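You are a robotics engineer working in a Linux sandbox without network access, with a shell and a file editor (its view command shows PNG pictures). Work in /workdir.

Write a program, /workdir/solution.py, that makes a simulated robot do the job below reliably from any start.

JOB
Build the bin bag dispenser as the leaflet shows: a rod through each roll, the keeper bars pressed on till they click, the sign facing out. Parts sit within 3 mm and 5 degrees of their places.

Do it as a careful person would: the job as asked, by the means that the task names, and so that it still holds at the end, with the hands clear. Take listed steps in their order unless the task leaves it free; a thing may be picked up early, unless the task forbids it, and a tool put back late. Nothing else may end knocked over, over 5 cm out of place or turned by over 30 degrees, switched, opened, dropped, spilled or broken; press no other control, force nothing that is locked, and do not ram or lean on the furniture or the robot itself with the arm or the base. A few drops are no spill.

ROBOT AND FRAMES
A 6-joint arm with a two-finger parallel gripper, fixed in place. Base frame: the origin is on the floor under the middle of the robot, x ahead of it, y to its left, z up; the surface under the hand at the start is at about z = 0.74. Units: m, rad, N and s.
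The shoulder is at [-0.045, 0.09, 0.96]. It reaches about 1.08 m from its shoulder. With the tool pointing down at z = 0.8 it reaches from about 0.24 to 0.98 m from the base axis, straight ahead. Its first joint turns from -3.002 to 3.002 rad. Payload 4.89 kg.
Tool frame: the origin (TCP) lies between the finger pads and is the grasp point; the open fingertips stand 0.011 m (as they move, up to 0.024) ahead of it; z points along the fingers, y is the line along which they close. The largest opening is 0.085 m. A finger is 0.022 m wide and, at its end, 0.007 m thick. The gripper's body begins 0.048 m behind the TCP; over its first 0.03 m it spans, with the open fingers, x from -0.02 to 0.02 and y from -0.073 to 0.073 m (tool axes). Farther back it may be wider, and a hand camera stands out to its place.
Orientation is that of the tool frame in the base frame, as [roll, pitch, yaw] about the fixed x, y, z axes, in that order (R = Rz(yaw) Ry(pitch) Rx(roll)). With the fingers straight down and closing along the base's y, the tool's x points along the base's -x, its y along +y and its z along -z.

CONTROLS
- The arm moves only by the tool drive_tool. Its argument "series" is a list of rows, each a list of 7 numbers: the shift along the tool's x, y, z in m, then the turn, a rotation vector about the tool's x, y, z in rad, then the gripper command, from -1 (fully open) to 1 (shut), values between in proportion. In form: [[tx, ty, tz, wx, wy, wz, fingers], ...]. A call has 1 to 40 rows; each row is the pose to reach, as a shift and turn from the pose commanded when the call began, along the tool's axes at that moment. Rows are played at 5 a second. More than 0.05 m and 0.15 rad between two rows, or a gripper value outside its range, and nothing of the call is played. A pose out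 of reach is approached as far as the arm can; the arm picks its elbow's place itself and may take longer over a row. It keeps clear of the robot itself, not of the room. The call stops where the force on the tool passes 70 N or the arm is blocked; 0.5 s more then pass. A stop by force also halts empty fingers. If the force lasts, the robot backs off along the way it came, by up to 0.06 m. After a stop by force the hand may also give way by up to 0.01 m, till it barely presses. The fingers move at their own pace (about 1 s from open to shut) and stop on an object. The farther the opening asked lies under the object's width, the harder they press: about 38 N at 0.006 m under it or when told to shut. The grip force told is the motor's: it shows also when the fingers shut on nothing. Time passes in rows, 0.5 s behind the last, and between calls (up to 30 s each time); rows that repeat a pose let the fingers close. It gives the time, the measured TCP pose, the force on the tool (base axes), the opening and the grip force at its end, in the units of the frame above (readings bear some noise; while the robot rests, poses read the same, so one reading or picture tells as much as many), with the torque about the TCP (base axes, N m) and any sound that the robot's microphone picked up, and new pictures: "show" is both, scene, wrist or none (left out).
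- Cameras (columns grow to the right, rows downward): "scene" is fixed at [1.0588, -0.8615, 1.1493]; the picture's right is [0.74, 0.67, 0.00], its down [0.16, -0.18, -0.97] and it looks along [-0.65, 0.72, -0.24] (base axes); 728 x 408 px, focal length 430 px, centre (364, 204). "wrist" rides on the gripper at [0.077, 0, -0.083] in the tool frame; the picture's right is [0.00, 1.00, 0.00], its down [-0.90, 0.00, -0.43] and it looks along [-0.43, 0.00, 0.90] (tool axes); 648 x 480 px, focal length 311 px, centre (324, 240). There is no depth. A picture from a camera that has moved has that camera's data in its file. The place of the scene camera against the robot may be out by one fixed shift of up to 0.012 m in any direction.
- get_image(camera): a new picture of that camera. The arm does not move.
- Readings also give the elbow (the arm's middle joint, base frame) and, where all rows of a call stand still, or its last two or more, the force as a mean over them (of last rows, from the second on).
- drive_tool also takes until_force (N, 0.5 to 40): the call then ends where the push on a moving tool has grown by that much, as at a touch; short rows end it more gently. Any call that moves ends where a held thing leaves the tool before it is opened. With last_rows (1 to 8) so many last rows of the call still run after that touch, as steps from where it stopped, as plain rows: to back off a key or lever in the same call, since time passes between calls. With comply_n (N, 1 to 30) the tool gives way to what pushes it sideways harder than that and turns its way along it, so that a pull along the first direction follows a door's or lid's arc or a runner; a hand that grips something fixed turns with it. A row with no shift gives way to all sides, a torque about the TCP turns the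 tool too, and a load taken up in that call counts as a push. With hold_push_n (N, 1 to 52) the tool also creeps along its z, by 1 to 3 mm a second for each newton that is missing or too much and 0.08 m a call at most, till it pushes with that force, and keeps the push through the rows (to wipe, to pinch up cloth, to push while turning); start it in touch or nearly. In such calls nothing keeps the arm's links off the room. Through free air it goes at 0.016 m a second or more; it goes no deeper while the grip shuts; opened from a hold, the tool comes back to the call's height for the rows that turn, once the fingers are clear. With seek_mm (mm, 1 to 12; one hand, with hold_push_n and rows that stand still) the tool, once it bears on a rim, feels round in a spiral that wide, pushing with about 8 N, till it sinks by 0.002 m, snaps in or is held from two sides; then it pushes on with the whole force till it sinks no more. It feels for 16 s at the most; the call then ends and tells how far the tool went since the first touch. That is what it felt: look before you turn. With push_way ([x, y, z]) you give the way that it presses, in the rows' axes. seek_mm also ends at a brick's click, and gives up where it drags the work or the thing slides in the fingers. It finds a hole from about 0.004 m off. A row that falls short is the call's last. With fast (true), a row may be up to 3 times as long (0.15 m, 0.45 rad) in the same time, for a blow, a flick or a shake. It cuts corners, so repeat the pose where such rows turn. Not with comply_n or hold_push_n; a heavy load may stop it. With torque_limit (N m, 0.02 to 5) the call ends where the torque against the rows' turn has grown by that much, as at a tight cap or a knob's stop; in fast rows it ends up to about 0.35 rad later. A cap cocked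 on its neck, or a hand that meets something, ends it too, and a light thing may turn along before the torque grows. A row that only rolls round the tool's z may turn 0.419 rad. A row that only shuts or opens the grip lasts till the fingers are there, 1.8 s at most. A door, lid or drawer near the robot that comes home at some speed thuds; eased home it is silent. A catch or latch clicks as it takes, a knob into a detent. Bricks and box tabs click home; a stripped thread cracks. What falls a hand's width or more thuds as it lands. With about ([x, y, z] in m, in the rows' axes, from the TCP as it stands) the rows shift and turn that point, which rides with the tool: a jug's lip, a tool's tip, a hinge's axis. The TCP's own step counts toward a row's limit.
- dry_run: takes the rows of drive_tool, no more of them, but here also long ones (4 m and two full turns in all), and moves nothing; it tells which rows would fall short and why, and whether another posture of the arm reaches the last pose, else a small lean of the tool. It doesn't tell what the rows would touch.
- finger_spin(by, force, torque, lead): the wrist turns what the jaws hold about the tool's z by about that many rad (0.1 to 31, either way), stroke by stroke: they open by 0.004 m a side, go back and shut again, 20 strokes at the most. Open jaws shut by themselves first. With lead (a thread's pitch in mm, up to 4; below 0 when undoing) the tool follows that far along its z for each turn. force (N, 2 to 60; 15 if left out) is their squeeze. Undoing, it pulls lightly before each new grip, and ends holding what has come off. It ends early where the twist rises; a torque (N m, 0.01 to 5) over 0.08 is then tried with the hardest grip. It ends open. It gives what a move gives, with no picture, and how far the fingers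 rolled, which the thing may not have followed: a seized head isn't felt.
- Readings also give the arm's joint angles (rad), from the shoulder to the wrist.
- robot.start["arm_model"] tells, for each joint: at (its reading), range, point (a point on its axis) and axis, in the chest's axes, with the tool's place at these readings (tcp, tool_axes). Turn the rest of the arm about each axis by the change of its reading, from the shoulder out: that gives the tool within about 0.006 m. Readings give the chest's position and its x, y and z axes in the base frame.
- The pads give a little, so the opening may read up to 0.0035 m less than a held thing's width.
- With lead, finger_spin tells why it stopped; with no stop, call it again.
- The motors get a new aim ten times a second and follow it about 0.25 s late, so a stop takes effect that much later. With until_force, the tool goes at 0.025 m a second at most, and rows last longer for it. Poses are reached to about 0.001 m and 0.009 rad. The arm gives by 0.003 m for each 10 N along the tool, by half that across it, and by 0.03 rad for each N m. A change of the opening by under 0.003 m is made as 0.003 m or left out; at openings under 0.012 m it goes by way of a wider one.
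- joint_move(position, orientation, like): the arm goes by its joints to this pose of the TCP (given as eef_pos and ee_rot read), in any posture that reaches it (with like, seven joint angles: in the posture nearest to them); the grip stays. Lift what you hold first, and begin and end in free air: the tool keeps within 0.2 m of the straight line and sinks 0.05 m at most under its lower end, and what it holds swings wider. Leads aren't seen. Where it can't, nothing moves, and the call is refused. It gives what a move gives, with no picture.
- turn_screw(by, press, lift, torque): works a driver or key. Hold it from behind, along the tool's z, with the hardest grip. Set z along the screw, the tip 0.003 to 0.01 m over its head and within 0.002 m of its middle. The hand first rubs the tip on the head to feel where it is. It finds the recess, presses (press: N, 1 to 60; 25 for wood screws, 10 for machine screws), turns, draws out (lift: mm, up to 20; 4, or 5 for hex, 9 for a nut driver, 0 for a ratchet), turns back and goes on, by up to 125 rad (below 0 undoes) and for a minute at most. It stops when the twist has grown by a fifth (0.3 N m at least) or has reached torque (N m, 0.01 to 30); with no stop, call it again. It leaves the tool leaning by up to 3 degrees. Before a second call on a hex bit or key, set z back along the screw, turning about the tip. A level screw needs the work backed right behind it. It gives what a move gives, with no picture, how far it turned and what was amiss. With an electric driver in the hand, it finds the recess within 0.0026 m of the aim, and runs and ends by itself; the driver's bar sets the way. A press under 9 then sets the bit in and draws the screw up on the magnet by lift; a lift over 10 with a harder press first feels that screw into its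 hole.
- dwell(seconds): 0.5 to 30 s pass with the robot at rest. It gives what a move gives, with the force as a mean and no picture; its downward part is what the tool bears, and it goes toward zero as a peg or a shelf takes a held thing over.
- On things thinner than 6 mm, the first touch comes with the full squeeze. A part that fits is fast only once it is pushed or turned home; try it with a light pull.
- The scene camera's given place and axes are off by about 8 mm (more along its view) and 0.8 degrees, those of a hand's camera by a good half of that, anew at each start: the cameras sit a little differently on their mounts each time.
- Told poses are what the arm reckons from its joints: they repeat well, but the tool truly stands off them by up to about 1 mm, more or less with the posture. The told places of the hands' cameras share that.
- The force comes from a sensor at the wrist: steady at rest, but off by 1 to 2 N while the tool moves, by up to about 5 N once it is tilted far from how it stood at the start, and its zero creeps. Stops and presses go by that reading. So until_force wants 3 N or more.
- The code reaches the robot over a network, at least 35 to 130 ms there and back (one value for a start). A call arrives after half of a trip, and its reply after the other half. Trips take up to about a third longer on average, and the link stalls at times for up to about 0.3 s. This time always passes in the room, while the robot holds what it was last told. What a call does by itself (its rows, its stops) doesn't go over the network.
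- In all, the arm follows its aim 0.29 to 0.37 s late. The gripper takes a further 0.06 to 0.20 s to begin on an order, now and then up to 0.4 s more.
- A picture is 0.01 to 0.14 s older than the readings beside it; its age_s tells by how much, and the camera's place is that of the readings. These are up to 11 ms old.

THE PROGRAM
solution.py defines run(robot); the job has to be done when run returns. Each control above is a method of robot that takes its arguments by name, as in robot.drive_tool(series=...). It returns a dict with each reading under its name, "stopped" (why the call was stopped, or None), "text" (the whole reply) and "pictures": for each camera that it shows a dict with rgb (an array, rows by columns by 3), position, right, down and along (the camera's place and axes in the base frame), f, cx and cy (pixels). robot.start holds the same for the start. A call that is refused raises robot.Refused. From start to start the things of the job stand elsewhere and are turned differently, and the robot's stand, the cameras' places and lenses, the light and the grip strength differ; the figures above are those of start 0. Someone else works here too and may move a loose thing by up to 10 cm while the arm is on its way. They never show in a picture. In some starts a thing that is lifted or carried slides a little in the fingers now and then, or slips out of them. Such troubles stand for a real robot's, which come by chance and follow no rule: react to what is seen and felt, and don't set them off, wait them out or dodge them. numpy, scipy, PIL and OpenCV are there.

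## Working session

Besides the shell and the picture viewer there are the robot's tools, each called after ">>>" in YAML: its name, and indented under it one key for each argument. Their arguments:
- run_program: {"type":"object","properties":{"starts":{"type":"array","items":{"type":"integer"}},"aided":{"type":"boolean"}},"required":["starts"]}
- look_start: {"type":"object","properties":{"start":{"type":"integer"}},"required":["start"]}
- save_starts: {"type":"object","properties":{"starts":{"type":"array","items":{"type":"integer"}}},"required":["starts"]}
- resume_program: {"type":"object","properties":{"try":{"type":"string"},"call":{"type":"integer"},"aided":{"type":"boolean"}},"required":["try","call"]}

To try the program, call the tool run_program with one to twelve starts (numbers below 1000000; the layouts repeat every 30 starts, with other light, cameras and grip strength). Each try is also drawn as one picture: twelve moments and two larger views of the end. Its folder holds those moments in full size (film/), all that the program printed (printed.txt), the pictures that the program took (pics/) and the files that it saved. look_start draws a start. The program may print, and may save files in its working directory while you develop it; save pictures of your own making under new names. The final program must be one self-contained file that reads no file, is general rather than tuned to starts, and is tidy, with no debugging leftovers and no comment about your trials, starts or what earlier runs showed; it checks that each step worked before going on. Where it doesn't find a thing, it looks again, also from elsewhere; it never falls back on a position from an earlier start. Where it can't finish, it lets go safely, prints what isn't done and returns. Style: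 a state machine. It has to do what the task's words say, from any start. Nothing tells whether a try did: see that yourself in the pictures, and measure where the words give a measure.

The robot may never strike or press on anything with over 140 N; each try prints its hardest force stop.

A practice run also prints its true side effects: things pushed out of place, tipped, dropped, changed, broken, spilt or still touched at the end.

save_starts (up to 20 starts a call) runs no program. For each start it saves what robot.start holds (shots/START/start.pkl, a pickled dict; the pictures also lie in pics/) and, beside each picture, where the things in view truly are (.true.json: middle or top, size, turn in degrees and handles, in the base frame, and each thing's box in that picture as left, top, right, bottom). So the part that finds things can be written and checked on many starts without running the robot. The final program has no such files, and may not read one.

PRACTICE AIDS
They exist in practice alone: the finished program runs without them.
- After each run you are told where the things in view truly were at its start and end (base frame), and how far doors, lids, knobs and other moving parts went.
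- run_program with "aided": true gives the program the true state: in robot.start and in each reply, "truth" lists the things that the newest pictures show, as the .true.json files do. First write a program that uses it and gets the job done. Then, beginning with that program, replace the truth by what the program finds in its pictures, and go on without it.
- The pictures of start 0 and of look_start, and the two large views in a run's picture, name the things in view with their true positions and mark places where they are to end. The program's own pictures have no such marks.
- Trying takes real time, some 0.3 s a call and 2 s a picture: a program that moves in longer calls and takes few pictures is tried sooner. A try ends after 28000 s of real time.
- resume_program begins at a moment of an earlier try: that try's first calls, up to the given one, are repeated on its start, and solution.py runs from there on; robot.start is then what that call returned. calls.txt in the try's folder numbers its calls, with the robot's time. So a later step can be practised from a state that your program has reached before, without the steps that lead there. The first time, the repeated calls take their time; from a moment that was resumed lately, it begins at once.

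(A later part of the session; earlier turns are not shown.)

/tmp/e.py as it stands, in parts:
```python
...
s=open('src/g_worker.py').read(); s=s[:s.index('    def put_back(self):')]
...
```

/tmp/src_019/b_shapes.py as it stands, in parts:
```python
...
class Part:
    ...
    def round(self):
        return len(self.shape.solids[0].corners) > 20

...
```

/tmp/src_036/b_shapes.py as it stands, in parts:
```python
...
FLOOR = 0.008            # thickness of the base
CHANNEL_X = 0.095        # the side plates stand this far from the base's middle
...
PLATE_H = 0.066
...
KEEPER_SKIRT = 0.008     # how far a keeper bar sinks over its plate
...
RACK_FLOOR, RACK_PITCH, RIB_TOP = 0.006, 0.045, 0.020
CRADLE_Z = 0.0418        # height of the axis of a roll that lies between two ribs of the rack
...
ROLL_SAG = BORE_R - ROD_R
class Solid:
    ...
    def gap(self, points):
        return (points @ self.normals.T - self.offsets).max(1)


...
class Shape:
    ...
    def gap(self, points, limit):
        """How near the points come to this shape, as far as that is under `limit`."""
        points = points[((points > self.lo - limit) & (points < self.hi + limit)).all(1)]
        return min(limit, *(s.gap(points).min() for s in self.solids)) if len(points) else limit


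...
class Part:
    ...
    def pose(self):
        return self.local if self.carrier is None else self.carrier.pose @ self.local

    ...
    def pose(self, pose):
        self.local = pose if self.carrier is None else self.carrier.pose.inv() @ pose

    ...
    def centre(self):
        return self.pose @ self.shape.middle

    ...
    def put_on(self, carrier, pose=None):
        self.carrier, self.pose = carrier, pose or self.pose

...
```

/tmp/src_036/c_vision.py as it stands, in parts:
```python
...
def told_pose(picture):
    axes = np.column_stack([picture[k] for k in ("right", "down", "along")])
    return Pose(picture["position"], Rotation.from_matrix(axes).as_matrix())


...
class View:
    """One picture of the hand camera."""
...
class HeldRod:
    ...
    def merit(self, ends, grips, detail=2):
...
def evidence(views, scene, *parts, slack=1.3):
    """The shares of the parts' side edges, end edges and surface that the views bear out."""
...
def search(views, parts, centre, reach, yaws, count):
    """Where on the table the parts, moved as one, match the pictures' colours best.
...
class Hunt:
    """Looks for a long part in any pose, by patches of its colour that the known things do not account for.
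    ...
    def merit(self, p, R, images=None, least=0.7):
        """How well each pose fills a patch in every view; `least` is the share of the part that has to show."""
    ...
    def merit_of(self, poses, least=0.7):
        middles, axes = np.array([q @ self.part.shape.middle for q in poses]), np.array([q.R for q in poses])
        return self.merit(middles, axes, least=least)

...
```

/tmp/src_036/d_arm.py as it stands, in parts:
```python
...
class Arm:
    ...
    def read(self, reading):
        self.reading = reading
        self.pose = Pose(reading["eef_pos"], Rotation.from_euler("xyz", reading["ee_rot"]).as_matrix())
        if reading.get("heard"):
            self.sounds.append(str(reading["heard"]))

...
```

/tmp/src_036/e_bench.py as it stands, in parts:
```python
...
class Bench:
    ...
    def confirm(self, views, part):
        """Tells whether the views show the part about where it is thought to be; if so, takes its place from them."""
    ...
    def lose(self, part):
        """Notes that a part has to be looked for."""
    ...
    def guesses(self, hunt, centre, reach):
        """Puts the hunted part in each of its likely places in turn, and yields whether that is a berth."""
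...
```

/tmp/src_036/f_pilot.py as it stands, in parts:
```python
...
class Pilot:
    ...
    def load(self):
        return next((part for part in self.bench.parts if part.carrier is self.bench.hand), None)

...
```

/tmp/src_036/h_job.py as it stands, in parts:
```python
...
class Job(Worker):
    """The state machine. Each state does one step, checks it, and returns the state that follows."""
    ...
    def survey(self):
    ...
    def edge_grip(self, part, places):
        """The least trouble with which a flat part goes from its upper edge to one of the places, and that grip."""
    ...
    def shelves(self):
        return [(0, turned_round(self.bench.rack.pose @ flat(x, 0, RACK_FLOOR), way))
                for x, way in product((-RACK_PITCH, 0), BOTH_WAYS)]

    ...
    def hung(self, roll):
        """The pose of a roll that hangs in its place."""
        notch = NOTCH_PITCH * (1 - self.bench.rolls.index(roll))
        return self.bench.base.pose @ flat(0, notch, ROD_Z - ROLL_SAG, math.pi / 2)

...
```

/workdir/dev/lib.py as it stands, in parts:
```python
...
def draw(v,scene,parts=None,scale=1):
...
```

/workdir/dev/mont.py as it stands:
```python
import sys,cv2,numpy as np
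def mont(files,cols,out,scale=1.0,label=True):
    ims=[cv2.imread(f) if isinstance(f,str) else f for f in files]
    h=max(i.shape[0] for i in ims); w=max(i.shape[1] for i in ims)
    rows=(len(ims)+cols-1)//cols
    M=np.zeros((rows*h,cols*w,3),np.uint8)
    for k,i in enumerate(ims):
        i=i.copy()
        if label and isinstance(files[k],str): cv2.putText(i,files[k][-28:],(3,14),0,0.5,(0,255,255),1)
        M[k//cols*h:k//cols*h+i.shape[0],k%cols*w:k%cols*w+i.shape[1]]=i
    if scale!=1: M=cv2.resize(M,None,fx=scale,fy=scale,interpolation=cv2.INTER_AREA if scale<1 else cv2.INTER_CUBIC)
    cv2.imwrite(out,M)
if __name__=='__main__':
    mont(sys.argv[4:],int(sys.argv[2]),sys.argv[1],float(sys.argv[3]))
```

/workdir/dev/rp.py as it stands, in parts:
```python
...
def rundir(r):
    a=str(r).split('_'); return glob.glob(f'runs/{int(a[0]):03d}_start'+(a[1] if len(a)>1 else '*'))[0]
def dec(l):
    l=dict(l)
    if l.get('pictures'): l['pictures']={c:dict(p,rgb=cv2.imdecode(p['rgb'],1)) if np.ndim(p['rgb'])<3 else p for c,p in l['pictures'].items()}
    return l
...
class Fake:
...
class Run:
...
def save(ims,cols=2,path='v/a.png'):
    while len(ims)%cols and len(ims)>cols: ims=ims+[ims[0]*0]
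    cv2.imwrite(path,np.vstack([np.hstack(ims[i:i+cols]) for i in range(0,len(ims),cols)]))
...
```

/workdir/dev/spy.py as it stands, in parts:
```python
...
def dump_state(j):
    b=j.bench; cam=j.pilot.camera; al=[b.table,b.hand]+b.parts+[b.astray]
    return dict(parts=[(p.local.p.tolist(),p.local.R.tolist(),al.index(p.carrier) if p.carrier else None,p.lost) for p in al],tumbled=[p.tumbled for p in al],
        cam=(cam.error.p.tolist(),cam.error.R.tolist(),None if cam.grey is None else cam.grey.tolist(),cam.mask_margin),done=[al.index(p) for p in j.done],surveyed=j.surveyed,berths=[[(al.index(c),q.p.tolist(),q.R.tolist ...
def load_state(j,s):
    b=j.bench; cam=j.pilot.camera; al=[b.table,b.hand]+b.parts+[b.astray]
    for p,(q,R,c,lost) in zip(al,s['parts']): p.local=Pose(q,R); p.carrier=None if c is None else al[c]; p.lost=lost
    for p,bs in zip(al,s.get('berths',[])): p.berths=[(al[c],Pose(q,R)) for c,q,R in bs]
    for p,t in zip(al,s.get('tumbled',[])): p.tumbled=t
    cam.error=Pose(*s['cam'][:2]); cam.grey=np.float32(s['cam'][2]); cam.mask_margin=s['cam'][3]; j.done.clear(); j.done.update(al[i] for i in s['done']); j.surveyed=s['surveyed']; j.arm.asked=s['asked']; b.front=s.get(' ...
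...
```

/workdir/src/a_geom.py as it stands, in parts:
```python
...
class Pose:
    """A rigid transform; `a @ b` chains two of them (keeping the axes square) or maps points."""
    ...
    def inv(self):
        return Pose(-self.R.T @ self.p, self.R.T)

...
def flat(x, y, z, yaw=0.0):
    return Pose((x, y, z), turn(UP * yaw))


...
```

View /workdir/runs/036_start151/film.png

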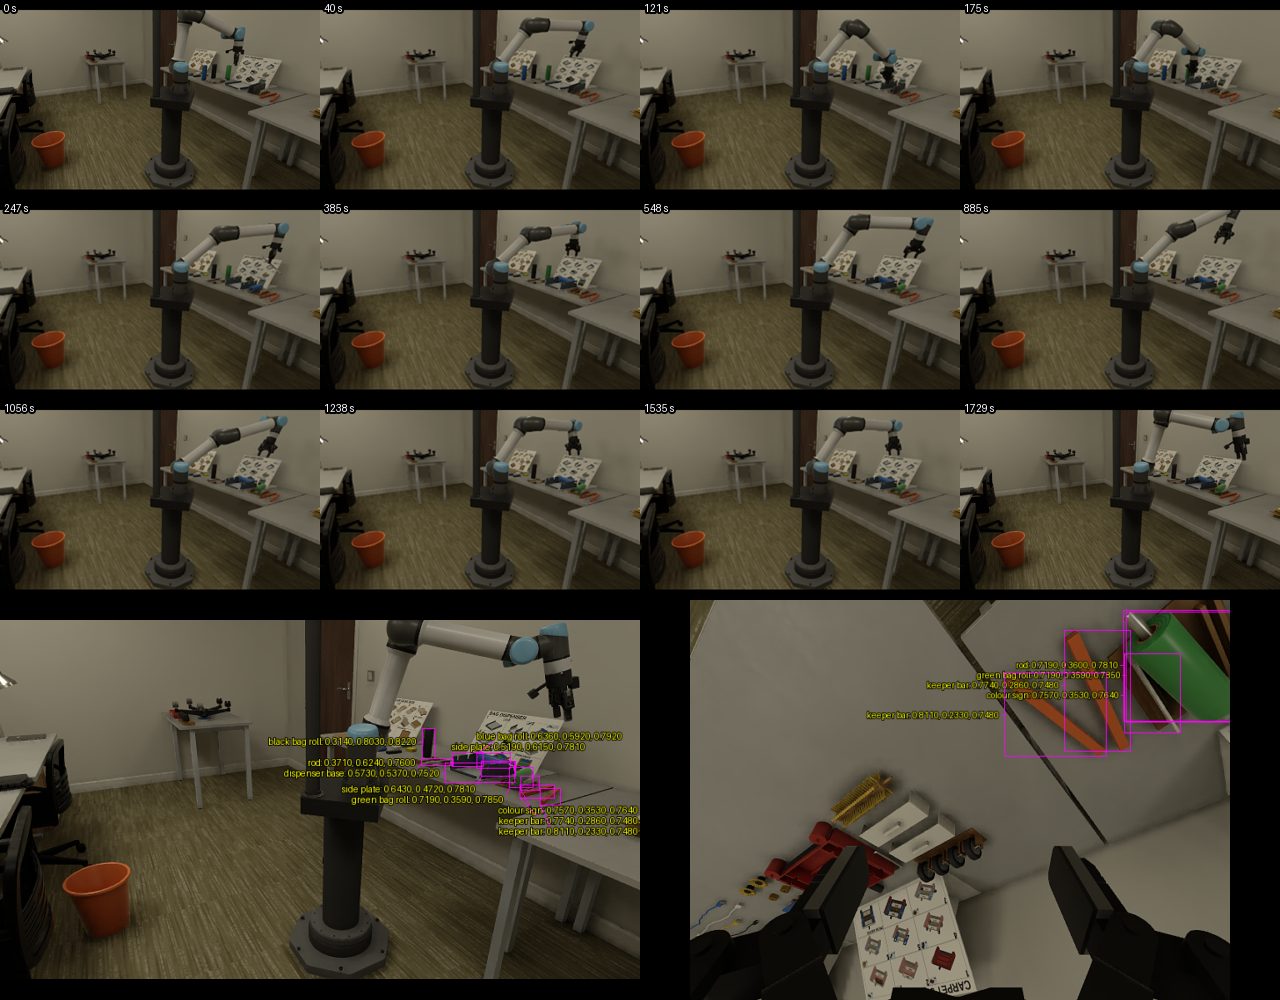

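```bash
cd /workdir; cat dev/lib.py | head -50; cat > dev/fp.py <<'E'
"""offline: a Job rebuilt from the pictures of a clean run"""
import json
exec(open('dev/rp.py').read())
class PicRun:
    def __init__(s,r):
        s.dir=rundir(r); s.ns=sorted(int(f.split('/')[-1][:3]) for f in glob.glob(s.dir+'/pics/*_wrist.png'))
    def pic(s,n):
        p=json.load(open(f'{s.dir}/pics/{n:03d}_wrist.json')); p['rgb']=cv2.imread(f'{s.dir}/pics/{n:03d}_wrist.png')[...,::-1].copy(); return p
    def job(s):
        R0=Run('35_133'); st=dec(R0.rec[0][2]); mount=Pose(st['eef_pos'],Rotation.from_euler('xyz',st['ee_rot']).as_matrix()).inv()@told_pose(st['pictures']['wrist'])
        tool=told_pose(s.pic(0))@mount.inv()
        st.update(eef_pos=tool.p.tolist(),ee_rot=Rotation.from_matrix(tool.R).as_euler('xyz').tolist(),pictures={'wrist':s.pic(0)})
        f=Fake(R0.rec); f.start=st; j=Job(f); todo=s.ns[1:]
        j.shots_from=lambda poses:[(s.pic(todo.pop(0)),0.0848) for _ in poses]
        j.survey(); del j.shots_from; return j
    def view(s,n,j,opening=0.0848): return View(s.pic(n),opening,j.pilot.camera)
def cached(r):
    P=PicRun(r); path=P.dir+'/survey.pkl'
    if not glob.glob(path):
        j=P.job(); pickle.dump((dump_state(j),j.arm.robot.start),open(path,'wb'))
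    st,start=pickle.load(open(path,'rb')); f=Fake(Run('35_133').rec); f.start=start; j=Job(f); load_state(j,st); return P,j
E
cat > /tmp/t3.py <<'E'
exec(open('dev/fp.py').read())
P,j=cached('36_151')
for p in j.bench.parts: print(p.name,p.centre.round(3),p.lost)
print([n for n in P.ns if 190<n<300])
E
time python /tmp/t3.py; sed -n '195,262p' runs/036_start151/calls.txt | tr '\n' ';'
```

```text
import sys,pickle,time,os
sys.path.insert(0,'dev')
for f in sorted(os.listdir('src')):
    if f.endswith('.py'): exec(compile(open(f'src/{f}').read(),f'src/{f}','exec'))
from lay2 import load
from mont import mont
STARTS=(1,2,5,8,9,13,15,17,19,23,27,28)
def pose_of(l): return Pose(l['eef_pos'],Rotation.from_euler('xyz',l['ee_rot']).as_matrix())
def view_of(l,cam): return View(l['pictures']['wrist'],l['opening'],cam)
def camera_of(log):
    cam=Camera(log[0]['pictures']['wrist'],pose_of(log[0])); cam.learn_grey([l['pictures']['wrist'] for l in log]); return cam
def u8(v): return np.clip(v.rgb[:,:,::-1]*150,0,255).astype(np.uint8)
def truth_of(s,log):
    T=[]
    for l in log+[{'truth':load(s)}]:
        for t in l['truth']:
            if not any(u['name']==t['name'] and np.linalg.norm(vec(*u['centre'])-t['centre'])<0.01 for u in T): T.append(t)
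    return T
NAMES={'base':'dispenser base','leaflet':'dispenser leaflet','sign':'colour sign','blue roll':'blue bag roll','green roll':'green bag roll','black roll':'black bag roll'}
def err(part,T):
    ts=[t for t in T if t['name']==NAMES.get(part.name,part.name)]
    if not ts: return None
    c=part.pose@(0,0.0965,0.1325) if part.name=='leaflet' else part.centre
    return min((c-t['centre'] for t in ts),key=np.linalg.norm)*1000
def draw(v,scene,parts=None,scale=1):
    im=u8(v); im[v.clear==0]=im[v.clear==0]//2+np.uint8([40,0,0]); im=cv2.resize(im,None,fx=scale,fy=scale,interpolation=cv2.INTER_CUBIC)
    for p in parts or scene:
        e=Edges(v,p,scene,3); pts=e.points; shift,trust=e.strongest()
        if not len(pts): continue
        for q,sh,t in zip(v.project(pts)[0],shift,trust):
            cv2.circle(im,tuple(int(round((c+0.5)*scale-0.5)) for c in q),1,(0,255,0) if t>0.2 and abs(sh)<1.3 else (0,0,255),-1)
    return im
base [0.575 0.537 0.752] False
plate rack [0.718 0.38  0.75 ] False
rod rest [0.344 0.652 0.751] False
leaflet [0.722 0.719 0.872] False
blue roll [0.212 0.688 0.822] False
green roll [0.469 0.778 0.822] False
black roll [0.315 0.803 0.822] False
keeper bar [0.812 0.233 0.748] False
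keeper bar [0.776 0.286 0.748] False
side plate [0.681 0.407 0.779] False
side plate [0.718 0.38  0.779] False
sign [0.754 0.353 0.764] False
rod [0.316 0.68  0.76 ] False
rod [0.345 0.653 0.76 ] False
rod [0.373 0.624 0.76 ] False
[195, 211, 213, 215, 221, 224, 231, 233, 236, 242, 244, 248, 250, 253, 255, 261, 270, 272, 274, 281, 285, 287, 290, 292, 294, 296, 298]
195 431.3 s drive_tool;196 431.4 s get_image;197 435.9 s drive_tool;198 436.0 s get_image;199 438.9 s drive_tool;200 439.0 s get_image;201 440.9 s drive_tool;202 443.2 s drive_tool;203 444.7 s drive_tool;204 446.0 s drive_tool;205 447.5 s drive_tool;206 447.5 s get_image;207 456.1 s drive_tool;208 456.1 s get_image;209 462.2 s drive_tool;210 463.5 s drive_tool;211 463.6 s get_image;212 466.1 s drive_tool;213 466.1 s get_image;214 468.8 s drive_tool;215 471.1 s drive_tool;216 471.1 s get_image;217 473.7 s drive_tool;218 473.7 s get_image;219 478.3 s drive_tool;220 479.6 s drive_tool;221 480.9 s drive_tool;222 482.4 s drive_tool;223 485.6 s drive_tool;224 485.6 s get_image;225 492.3 s drive_tool;226 495.2 s drive_tool;227 500.5 s drive_tool;228 501.4 s drive_tool;229 502.7 s drive_tool;230 504.2 s drive_tool;231 510.5 s drive_tool;232 510.5 s get_image;233 512.5 s drive_tool;234 512.6 s get_image;235 515.4 s drive_tool;236 515.4 s get_image;237 517.5 s drive_tool;238 519.8 s drive_tool;239 521.7 s drive_tool;240 523.0 s drive_tool;241 524.5 s drive_tool;242 524.6 s get_image;243 534.7 s drive_tool;244 536.0 s drive_tool;245 540.3 s drive_tool;246 540.3 s get_image;247 544.0 s drive_tool;248 544.0 s get_image;249 547.6 s drive_tool;250 547.7 s get_image;251 555.7 s drive_tool;252 555.8 s get_image;253 566.7 s drive_tool;254 566.8 s get_image;255 570.4 s drive_tool;256 570.4 s get_image;257 574.0 s drive_tool;258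 574.0 s get_image;259 582.1 s drive_tool;260 582.2 s get_image;261 595.9 s drive_tool;262 595.9 s get_image;
real	0m50.110s
user	0m50.912s
sys	0m0.901s
```

```bash
cd /workdir; cat > /tmp/t3.py <<'E'
exec(open('dev/fp.py').read())
P,j=cached('36_151')
b=j.bench
g=b.rolls[1]; g.put_on(b.rack,b.rack.pose@flat(-RACK_PITCH/2,0,CRADLE_Z)); 
for p,x in zip(b.plates,(-1,1)): p.put_on(b.base,b.base.pose@flat(x*CHANNEL_X,0,FLOOR)); b.done.add(p)
b.rolls[0].put_on(b.base,j.hung(b.rolls[0])); b.rods[0].put_on(b.rolls[0],j.hung(b.rolls[0])@Pose((0,0,ROLL_SAG)))
b.rods[1].put_on(g,g.pose@Pose((0,0,-ROLL_SAG)))
g.berths=[(g.carrier,g.local)]
g.put_on(b.hand); b.lose(g)
vs=[P.view(n,j) for n in (285,287,290,292)]
save([draw(v,b.scene) for v in vs])
scene=b.scene
hunt=Hunt(vs,scene,g)
for inb in b.guesses(hunt,g.centre,0.22):
    m=hunt.merit_of([g.pose])[0]; m2=b.merit(vs,scene+[g],[g])
    print(inb,g.centre.round(3),g.pose.R[:,1].round(2),round(m,2),round(m2,2),[(o.name,round(g.gap(o,0),4)) for o in scene if g.gap(o,0)<0])
    g.lost=True
E
time python /tmp/t3.py
```

```text
True [0.761 0.483 0.782] [0.59 0.8  0.  ] -0.01 0.11 [('plate rack', np.float64(-0.0019)), ('leaflet', np.float64(-0.0018))]
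False [0.72  0.359 0.786] [0.46 0.89 0.02] 0.85 0.83 [('sign', np.float64(-0.0062))]
real	0m9.357s
user	0m9.541s
sys	0m0.308s
```

View /workdir/v/a.png

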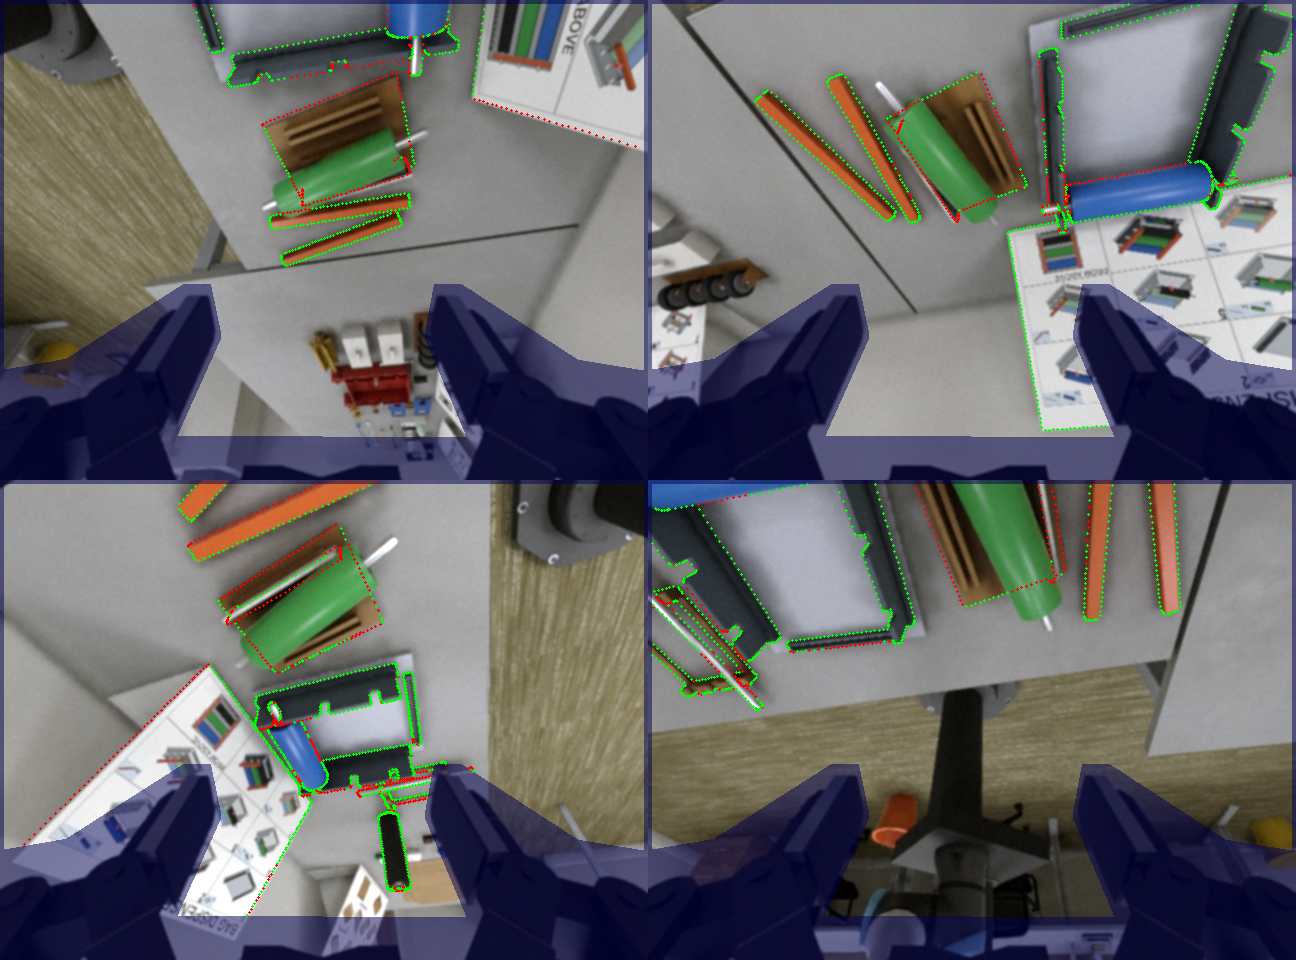

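```bash
cd /workdir; cat > /tmp/t3.py <<'E'
exec(open('dev/fp.py').read())
P,j=cached('36_162')
L=[l.split() for l in open(P.dir+'/calls.txt')]
gi=[(int(l[0]),float(l[1])) for l in L if l[3]=='get_image']
print(len(gi),len(P.ns))
for (c,t),n in list(zip(gi,P.ns[1:]))[118:190]: print(c,t,n,np.round(P.pic(n)['position'],2),end=' | ')
E
python /tmp/t3.py
```

```text
235 236
429 917.8 477 [0.62 0.28 0.94] | 433 924.7 481 [0.42 0.43 1.12] | 435 928.3 483 [0.35 0.17 1.12] | 437 932.0 485 [0.6  0.08 1.12] | 439 940.1 488 [0.68 0.35 1.12] | 441 952.0 490 [0.72 0.24 0.87] | 449 964.6 498 [0.72 0.24 0.87] | 451 969.2 500 [0.57 0.19 1.09] | 453 972.1 502 [0.57 0.19 1.09] | 455 975.2 504 [0.57 0.19 1.09] | 457 977.9 506 [0.5  0.37 1.1 ] | 459 981.6 508 [0.39 0.13 1.1 ] | 461 985.2 510 [0.62 0.01 1.1 ] | 463 993.4 513 [0.74 0.25 1.1 ] | 465 1015.3 515 [0.51 0.15 0.92] | 474 1033.8 524 [0.52 0.39 1.1 ] | 476 1037.5 526 [0.41 0.15 1.1 ] | 478 1041.1 528 [0.65 0.03 1.1 ] | 480 1049.3 531 [0.76 0.28 1.1 ] | 482 1073.7 533 [0.53 0.17 0.91] | 491 1092.6 542 [0.55 0.39 1.09] | 493 1096.2 544 [0.44 0.15 1.09] | 495 1099.9 546 [0.67 0.03 1.09] | 497 1108.1 549 [0.79 0.28 1.09] | 499 1119.3 551 [0.75 0.3  0.87] | 505 1127.2 557 [0.75 0.3  0.87] | 507 1131.9 559 [0.57 0.21 1.09] | 509 1136.4 561 [0.53 0.27 1.09] | 511 1140.4 563 [0.57 0.21 1.09] | 513 1142.4 565 [0.57 0.21 1.  ] | 516 1146.8 568 [0.57 0.21 0.97] | 521 1153.3 573 [0.63 0.13 1.07] | 523 1159.2 575 [0.63 0.13 1.07] | 525 1168.1 578 [0.56 0.22 1.01] | 533 1180.8 586 [0.71 0.14 1.01] | 535 1186.3 588 [0.62 0.07 1.01] | 537 1192.3 590 [0.71 0.14 1.01] | 541 1199.5 594 [0.42 0.44 1.16] | 543 1203.2 596 [0.35 0.18 1.16] | 545 1206.8 598 [0.6  0.1  1.16] | 547 1215.0 600 [0.68 0.36 1.16] | 549 1225.6 602 [0.39 0.49 1.26] | 551 1230.0 605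 [0.3  0.16 1.26] | 553 1233.8 607 [0.62 0.04 1.26] | 555 1242.0 609 [0.7  0.37 1.26] | 557 1253.4 611 [0.48 0.04 1.28] | 559 1255.8 613 [0.41 0.24 1.28] | 561 1258.4 615 [0.27 0.39 1.28] | 563 1261.1 617 [0.08 0.47 1.28] | 565 1263.5 619 [0.11 0.63 1.22] | 567 1266.7 621 [0.37 0.53 1.22] | 569 1269.7 623 [0.56 0.32 1.22] | 571 1272.8 625 [0.64 0.06 1.22] | 573 1288.8 627 [0.42 0.44 1.16] | 575 1292.5 629 [0.36 0.18 1.16] | 577 1296.1 632 [0.6  0.1  1.16] | 579 1304.3 634 [0.68 0.36 1.16] | 581 1314.2 636 [0.39 0.49 1.26] | 583 1318.6 638 [0.3  0.16 1.26] | 585 1322.6 640 [0.62 0.04 1.26] | 587 1330.8 642 [0.7  0.37 1.26] | 589 1342.7 644 [0.48 0.04 1.28] | 591 1345.2 646 [0.41 0.24 1.28] | 593 1347.6 648 [0.27 0.39 1.28] | 595 1350.2 650 [0.08 0.47 1.28] | 597 1352.7 652 [0.11 0.63 1.22] | 599 1355.8 654 [0.37 0.53 1.22] | 601 1358.9 656 [0.56 0.32 1.22] | 603 1362.0 658 [0.64 0.06 1.22] | 605 1379.5 661 [0.42 0.44 1.16] | 607 1383.2 663 [0.35 0.19 1.16] | 609 1386.8 665 [0.6  0.1  1.16] | 
```

```bash
cd /workdir; cat > /tmp/t3.py <<'E'
exec(open('dev/fp.py').read())
P=PicRun('36_162')
ims=[]
for n in (473,475,477,483,490,498,515,533,551,565,568,573,578,586,596,598):
    n=min(P.ns,key=lambda k:abs(k-n))
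    im=P.pic(n)['rgb'][...,::-1].copy(); im=np.clip(im*1.4,0,255).astype(np.uint8); im=cv2.resize(im[:400,84:564],(384,320),interpolation=cv2.INTER_AREA); cv2.putText(im,str(n),(5,18),0,0.6,(0,255,255),2); ims.append(im)
save(ims,4)
E
python /tmp/t3.py
```

```text
(no output)
```

View /workdir/v/a.png

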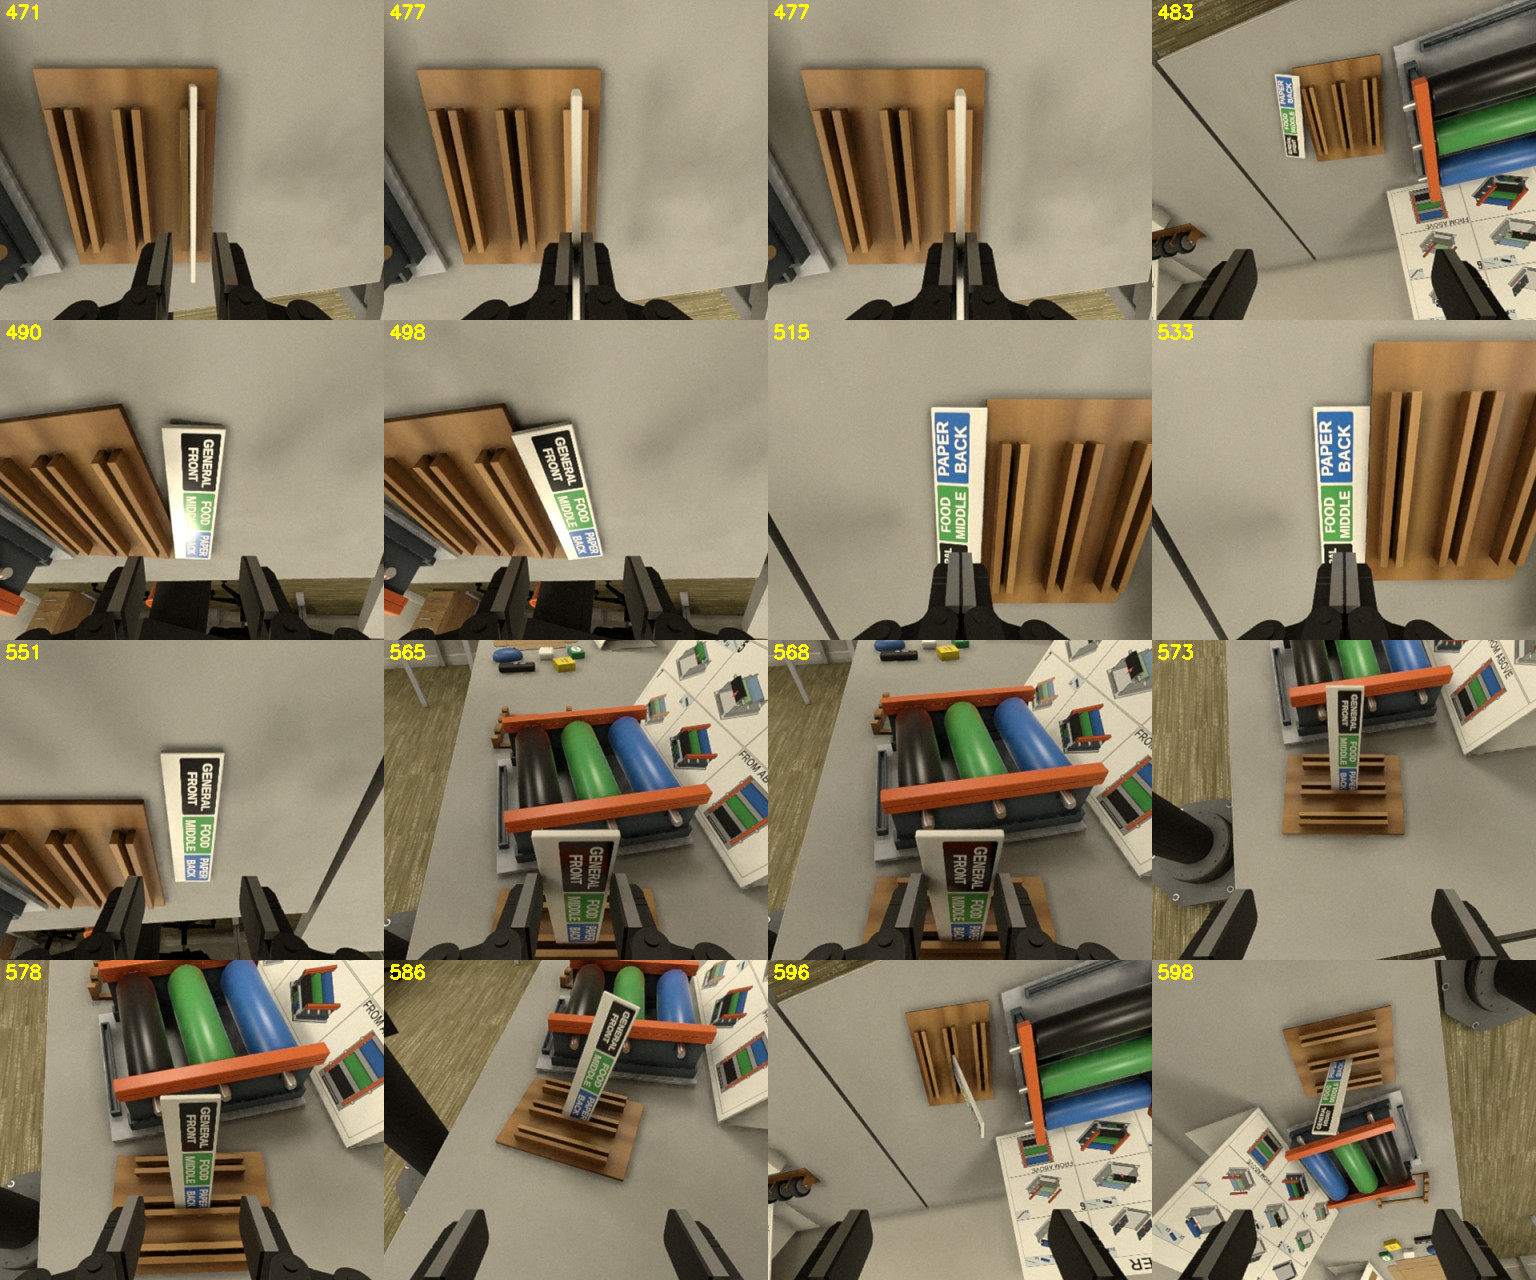

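```bash
cd /workdir; cat > /tmp/t3.py <<'E'
exec(open('dev/fp.py').read())
P=PicRun('36_162')
ims=[]
for n in (575,578,586,588):
    p=P.pic(n); print(n,p['position'],p['along'],p['right'])
    im=p['rgb'][...,::-1].copy(); im=np.clip(im*1.4,0,255).astype(np.uint8); cv2.putText(im,str(n),(5,18),0,0.6,(0,255,255),2); ims.append(im)
save(ims,2)
E
python /tmp/t3.py; sed -n '520,534p' runs/036_start162/calls.txt | tr '\n' ';'
```

```text
575 [0.6283, 0.1284, 1.0688] [-0.4546, 0.6359, -0.6237] [-0.8141, -0.5807, 0.0013]
578 [0.561, 0.2189, 1.0097] [-0.2243, 0.3341, -0.9154] [0.8337, 0.5523, -0.0027]
586 [0.7068, 0.1431, 1.0068] [-0.4305, 0.305, -0.8496] [0.5805, 0.8143, -0.0019]
588 [0.6187, 0.069, 1.0055] [-0.3793, 0.8277, -0.4134] [-0.9093, -0.4163, 0.0008]
520 1153.2 s drive_tool;521 1153.3 s get_image;522 1159.2 s drive_tool;523 1159.2 s get_image;524 1168.0 s drive_tool;525 1168.1 s get_image;526 1169.8 s drive_tool;527 1172.0 s drive_tool;528 1173.7 s drive_tool;529 1175.2 s drive_tool;530 1176.4 s drive_tool;531 1177.9 s drive_tool;532 1180.7 s drive_tool;533 1180.8 s get_image;534 1186.2 s drive_tool;
```

View /workdir/v/a.png

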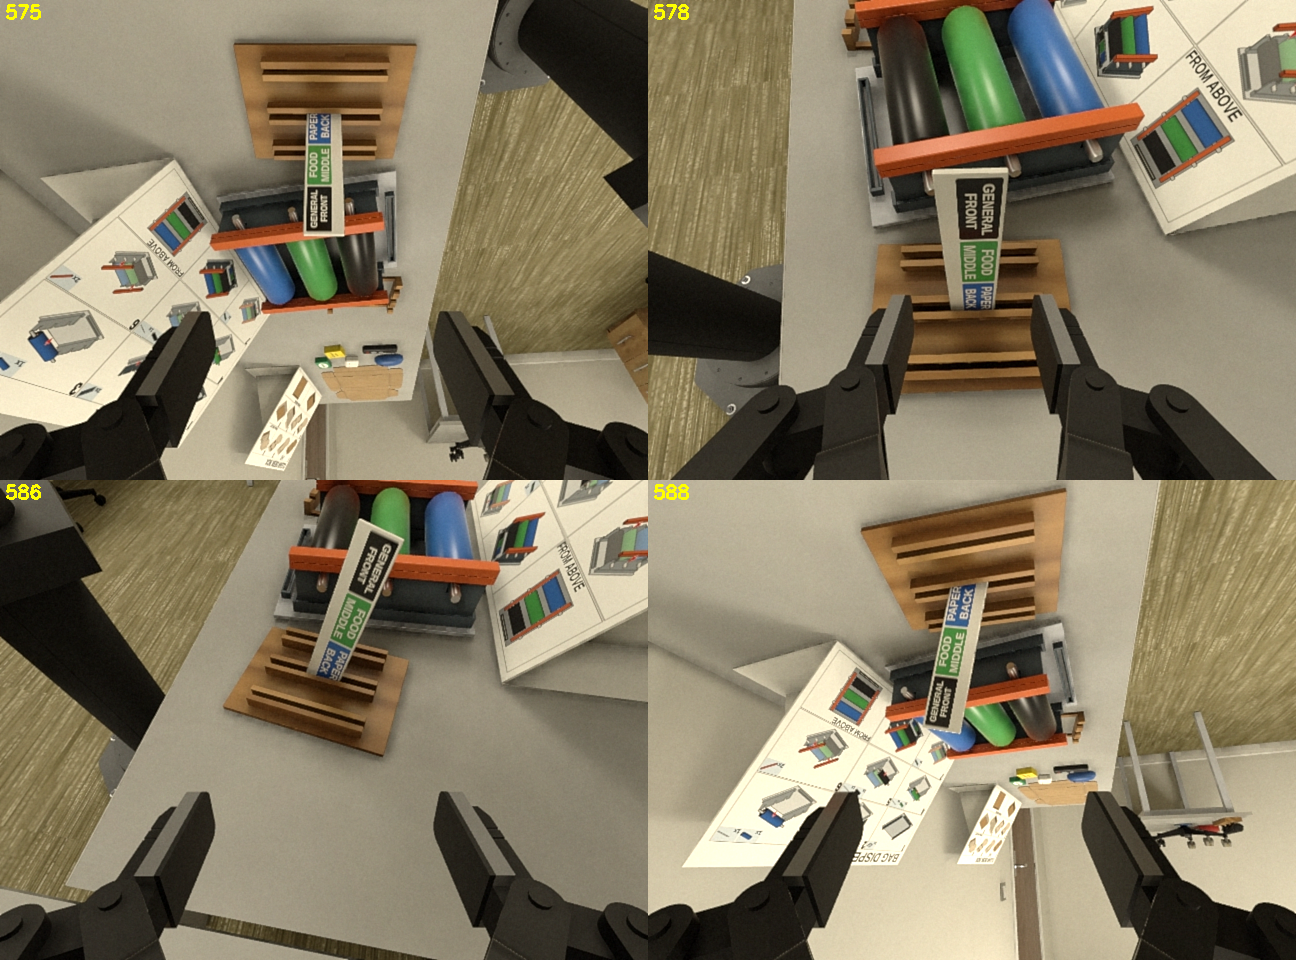

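```bash
cd /workdir; cat > /tmp/t4.py <<'E'
exec(open('dev/fp.py').read())
P,j=cached('36_162')
b=j.bench
def build(j):
    b=j.bench
    for p,x,k in zip(b.plates,(-1,1),b.keepers):
        p.put_on(b.base,b.base.pose@flat(x*CHANNEL_X,0,FLOOR)); k.put_on(p,p.pose@Pose((0,0,PLATE_H-KEEPER_SKIRT))); b.done.update((p,k))
    for r,d in zip(b.rolls,b.rods): r.put_on(b.base,j.hung(r)); d.put_on(r,j.hung(r)@Pose((0,0,ROLL_SAG))); b.done.update((r,d))
build(j)
s=b.sign; s.lost=True
vs=[P.view(n,j) for n in (573,575)]
print(b.confirm(vs,b.rack),b.rack.centre)
s.lost=False; s.tumbled=True
holder,entry,stands=j.stands(s)
for c,st in stands:
    s.put_on(b.astray,holder.pose@st)
    print(round(c,1),s.centre.round(3),s.pose.R.round(1).tolist(),end=' ')
    ok=b.confirm(vs,s); print(ok,s.centre.round(3),s.pose.R[:,1].round(2),np.round(evidence(vs,b.scene,s),2), j.edge_grip(s,j.shelves())[0])
    if abs(st.p[0])<0.01: ims=[draw(v,b.scene,[s,b.rack]) for v in vs]
s.lost=True
vs=[P.view(n,j) for n in (594,596,598,600)]
hunt=Hunt(vs,b.scene,s); scene=b.scene
s.berths=[]
for inb in b.guesses(hunt,s.centre,0.22):
    m=hunt.merit_of([s.pose])[0]; m2=b.merit(vs,scene+[s],[s])
    print(inb,s.centre.round(3),s.pose.R[:,1].round(2),round(m,2),round(m2,2),np.round(evidence(vs,scene+[s],s),2),[(o.name,round(s.gap(o,0),4)) for o in scene if s.gap(o,0)<0])
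    s.lost=True
save(ims)
E
time python /tmp/t4.py
```

```text
True [0.5277752  0.26632262 0.75040309]
7.7 [0.502 0.303 0.821] [[0.6, 0.0, -0.8], [-0.8, 0.0, -0.6], [0.0, 1.0, 0.0]] True [0.515 0.286 0.819] [-0.07  0.1   0.99] [0.94 1.   0.73] 2.9196804400328453
7.7 [0.502 0.303 0.821] [[0.6, 0.0, 0.8], [-0.8, 0.0, 0.6], [-0.0, -1.0, 0.0]] True [0.515 0.286 0.819] [ 0.07 -0.1  -0.99] [0.94 1.   0.73] 6.7539268685390335
7.7 [0.502 0.303 0.821] [[-0.6, -0.0, 0.8], [0.8, -0.0, 0.6], [-0.0, 1.0, 0.0]] True [0.515 0.286 0.819] [-0.06  0.1   0.99] [0.94 1.   0.95] 6.785504010675905
7.7 [0.502 0.303 0.821] [[-0.6, -0.0, -0.8], [0.8, -0.0, -0.6], [0.0, -1.0, 0.0]] True [0.515 0.286 0.819] [ 0.06 -0.1  -0.99] [0.94 1.   0.95] 2.9194842654809454
6.0 [0.528 0.266 0.821] [[0.6, 0.0, -0.8], [-0.8, 0.0, -0.6], [0.0, 1.0, 0.0]] True [0.524 0.273 0.807] [-0.07  0.1   0.99] [1.   0.36 0.69] 2.9327785744454715
6.0 [0.528 0.266 0.821] [[0.6, 0.0, 0.8], [-0.8, 0.0, 0.6], [-0.0, -1.0, 0.0]] True [0.524 0.273 0.807] [ 0.07 -0.1  -0.99] [1.   0.36 0.69] inf
6.0 [0.528 0.266 0.821] [[-0.6, -0.0, 0.8], [0.8, -0.0, 0.6], [-0.0, 1.0, 0.0]] True [0.524 0.273 0.807] [-0.07  0.1   0.99] [1.   0.36 0.91] inf
6.0 [0.528 0.266 0.821] [[-0.6, -0.0, -0.8], [0.8, -0.0, -0.6], [0.0, -1.0, 0.0]] True [0.524 0.273 0.807] [ 0.07 -0.1  -0.99] [1.   0.36 0.91] 2.9327566286047806
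True [0.55  0.228 0.753] [ 0.82  0.57 -0.01] 0.02 0.13 [0.22 0.16 0.06] [('plate rack', np.float64(-0.0029))]
False [0.438 0.393 0.783] [ 0.74 -0.62  0.24] 0.29 0.19 [0.35 0.21 0.1 ] [('green roll', np.float64(-0.0071)), ('keeper bar', np.float64(-0.0009)), ('side plate', np.float64(-0.0025))]
False [0.381 0.442 0.772] [-0.78  0.57  0.25] 0.12 0.38 [0.54 0.56 0.19] [('base', np.float64(-0.004)), ('black roll', np.float64(-0.0017)), ('keeper bar', np.float64(-0.0003)), ('side plate', np.float64(-0.0029))]
False [0.411 0.408 0.775] [-0.72  0.7   0.01] 0.09 0.36 [0.76 0.26 0.24] [('base', np.float64(-0.0072)), ('side plate', np.float64(-0.0021))]
False [0.372 0.439 0.793] [-0.58  0.77 -0.26] 0.16 0.12 [0.15 0.04 0.29] [('base', np.float64(-0.0045)), ('black roll', np.float64(-0.0016)), ('side plate', np.float64(-0.003))]
False [0.361 0.452 0.786] [-0.7   0.71  0.07] 0.12 0.33 [0.52 0.46 0.14] [('black roll', np.float64(-0.0057)), ('keeper bar', np.float64(-0.001)), ('side plate', np.float64(-0.003))]
real	0m12.503s
user	0m12.731s
sys	0m0.249s
```

```bash
cd /workdir; python - <<'E'
import glob,re
for f in sorted(glob.glob('runs/0[123]*/log.txt')):
    L=open(f).read().split('\n')
    calls=[(i,l) for i,l in enumerate(L) if re.match(r'\s+\.\d+ t=',l)]
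    for k,(i,l) in enumerate(calls):
        if 'left the tool' in l:
            o=lambda x: float(re.search(r'o=(\S+)',x)[1]); t=lambda x: float(re.search(r't=(\S+)',x)[1]); z=lambda x: float(re.search(r'\[([^\]]*)\]',x)[1].split(',')[2])
            g=k-1
            while g>0 and not(' 1r ' in calls[g][1]): g-=1
            row=re.search(r'row (\d+)',l)
            print(f[5:-8],'dt %.1f'%(t(l)-t(calls[g][1])),'calls',k-g,'row',row and row[1],'/',re.search(r'(\d+)r ',l)[1],'lift %.0f'%(1000*(z(l)-z(calls[g][1]))),'o',o(calls[g][1]),'thud'*('thud' in l),end=' | ')
E
```

```text
012_start0 dt 2.7 calls 2 row 4 / 4 lift 60 o 0.0061  | 017_start0 dt 1.6 calls 1 row 3 / 3 lift 30 o 0.0061  | 018_start3 dt 1.4 calls 1 row 3 / 3 lift 30 o 0.0059  | 019_start0 dt 7.0 calls 3 row 14 / 18 lift 187 o 0.0061 thud | 019_start3 dt 1.5 calls 1 row 3 / 3 lift 30 o 0.0116  | 019_start3 dt 5.2 calls 3 row 8 / 29 lift 209 o 0.0158 thud | 019_start7 dt 1.4 calls 1 row 3 / 3 lift 30 o 0.0504  | 022_start13 dt 7.4 calls 3 row 7 / 29 lift 214 o 0.0507 thud | 022_start14 dt 2.7 calls 2 row 4 / 4 lift 60 o 0.0159  | 022_start8 dt 1.5 calls 1 row 3 / 3 lift 30 o 0.0504  | 024_start15 dt 2.6 calls 2 row 4 / 4 lift 60 o 0.006  | 025_start13 dt 1.4 calls 1 row 3 / 3 lift 30 o 0.0061  | 025_start21 dt 4.4 calls 3 row 4 / 30 lift 174 o 0.0512  | 025_start21 dt 17.4 calls 5 row 14 / 14 lift 109 o 0.004 thud | 026_start11 dt 6.5 calls 3 row 13 / 19 lift 215 o 0.006 thud | 026_start11 dt 7.9 calls 3 row 6 / 28 lift 214 o 0.052 thud | 027_start0 dt 1.5 calls 1 row 3 / 3 lift 30 o 0.0061  | 027_start29 dt 7.0 calls 3 row 4 / 29 lift 164 o 0.016  | 028_start20 dt 1.4 calls 1 row 3 / 3 lift 30 o 0.0061  | 028_start20 dt 2.0 calls 2 row 1 / 4 lift 33 o 0.016  | 028_start24 dt 1.4 calls 1 row 3 / 3 lift 31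 o 0.0061  | 029_start13 dt 1.6 calls 1 row 3 / 3 lift 30 o 0.0061  | 029_start13 dt 1.4 calls 1 row 3 / 3 lift 30 o 0.0061  | 033_start11 dt 1.8 calls 2 row 1 / 4 lift 30 o 0.016  | 033_start15 dt 16.3 calls 4 row 4 / 18 lift 230 o 0.0168 thud | 033_start18 dt 1.3 calls 1 row 3 / 3 lift 30 o 0.016  | 033_start19 dt 2.6 calls 2 row 4 / 4 lift 60 o 0.016  | 034_start134 dt 1.7 calls 1 row 3 / 3 lift 30 o 0.0516  | 034_start139 dt 1.6 calls 1 row 3 / 3 lift 30 o 0.006  | 035_start123 dt 7.5 calls 3 row 4 / 21 lift 180 o 0.0504  | 035_start131 dt 8.8 calls 3 row 7 / 32 lift 213 o 0.0511 thud | 035_start133 dt 7.1 calls 3 row 18 / 23 lift 205 o 0.0059  | 035_start133 dt 8.2 calls 3 row 22 / 31 lift 309 o 0.0659 thud | 
```

```bash
cd /workdir; python - <<'E'
import glob,re
n=0
for f in sorted(glob.glob('runs/0[123]*/log.txt')):
    L=open(f).read().split('\n'); n+=1
    for i,l in enumerate(L):
        if 'left the tool' in l or 'DROP' in l or 'slipped' in l: break
        if l.startswith('!!') and re.search('under the hand|no longer|not where|made out',l):
            nxt=next((x for x in L[i:] if 'fallen#' in x or 'find#' in x),'')
            m=re.search(r'#\d+ ([a-z ]+?) (True|False)',nxt); first=[x[-22:] for x in L[:i] if m and 'find#' in x and m[1] in x]
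            print(f[5:-8],l[3:60],'|',nxt.strip()[:66],'|',first); break
print(n)
E
```

```text
011_start0 the side plate is not where it was |  | []
013_start5 the side plate is not under the hand |  | []
014_start1 the rod is not under the hand |  | []
014_start5 the rod is not under the hand |  | []
015_start1 the rod is not under the hand |  | []
016_start5 the rod is not under the hand |  | []
017_start2 the base cannot be made out under the side plate |  | []
017_start5 the rod is not where it was |  | []
017_start6 the blue roll is not where it was |  | []
018_start2 the print on the sign cannot be made out |  | []
018_start4 the print on the sign cannot be made out |  | []
018_start5 the print on the sign cannot be made out |  | []
019_start7 the rod is not where it was | fallen#154 rod False blue roll [0.327 0.387 0.797] [-0.  0.  1.] e | ['61 [0.252 0.622 0.751]']
022_start12 the rod is not where it was | fallen#126 rod True heap [0.225 0.545 0.766] [-0.  0.  1.] err [0. | ['42 [0.23  0.549 0.752]']
022_start15 the rod is not where it was | fallen#214 rod False green roll [0.661 0.24  0.778] [0. 0. 1.] err | ['57 [0.375 0.612 0.752]']
022_start17 no longer in its place: rod rest | find#160 rod rest True 67/66/54 [0.295 0.654 0.751] | ['51 [0.295 0.654 0.751]']
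024_start8 the sign is not where it was | fallen#478 sign True base [0.349 0.228 0.765] [-0.02  0.    1.  ]  | []
025_start18 the green roll is not where it was | find#206 green roll False  [0.    0.    0.822] | ['87 [0.247 0.691 0.822]']
026_start5 the plate rack is not where it was | find#207 plate rack True 68/70/71 [0.723 0.308 0.75 ] | ['84 [0.7   0.289 0.75 ]']
027_start27 the side plate is not where it was | fallen#317 side plate True heap [0.384 0.45  0.782] [-0.18  0.     | []
030_start4 the side plate is not where it was | fallen#20 side plate True heap [0.455 0.429 0.757] [-1.    0.05  0 | []
031_start5 the plate rack cannot be made out under the keeper bar | find#117 keeper bar True 95/93/80 [0.637 0.33  0.748] | ['84 [0.645 0.338 0.748]', '81 [0.639 0.332 0.748]']
032_start5 the plate rack cannot be made out under the keeper bar | find#325 keeper bar True 58/70/86 [0.591 0.277 0.748] | ['74 [0.587 0.277 0.748]', '78 [0.587 0.279 0.748]', '85 [0.591 0.276 0.748]']
034_start138 the base cannot be made out under the black roll |  | []
118
```

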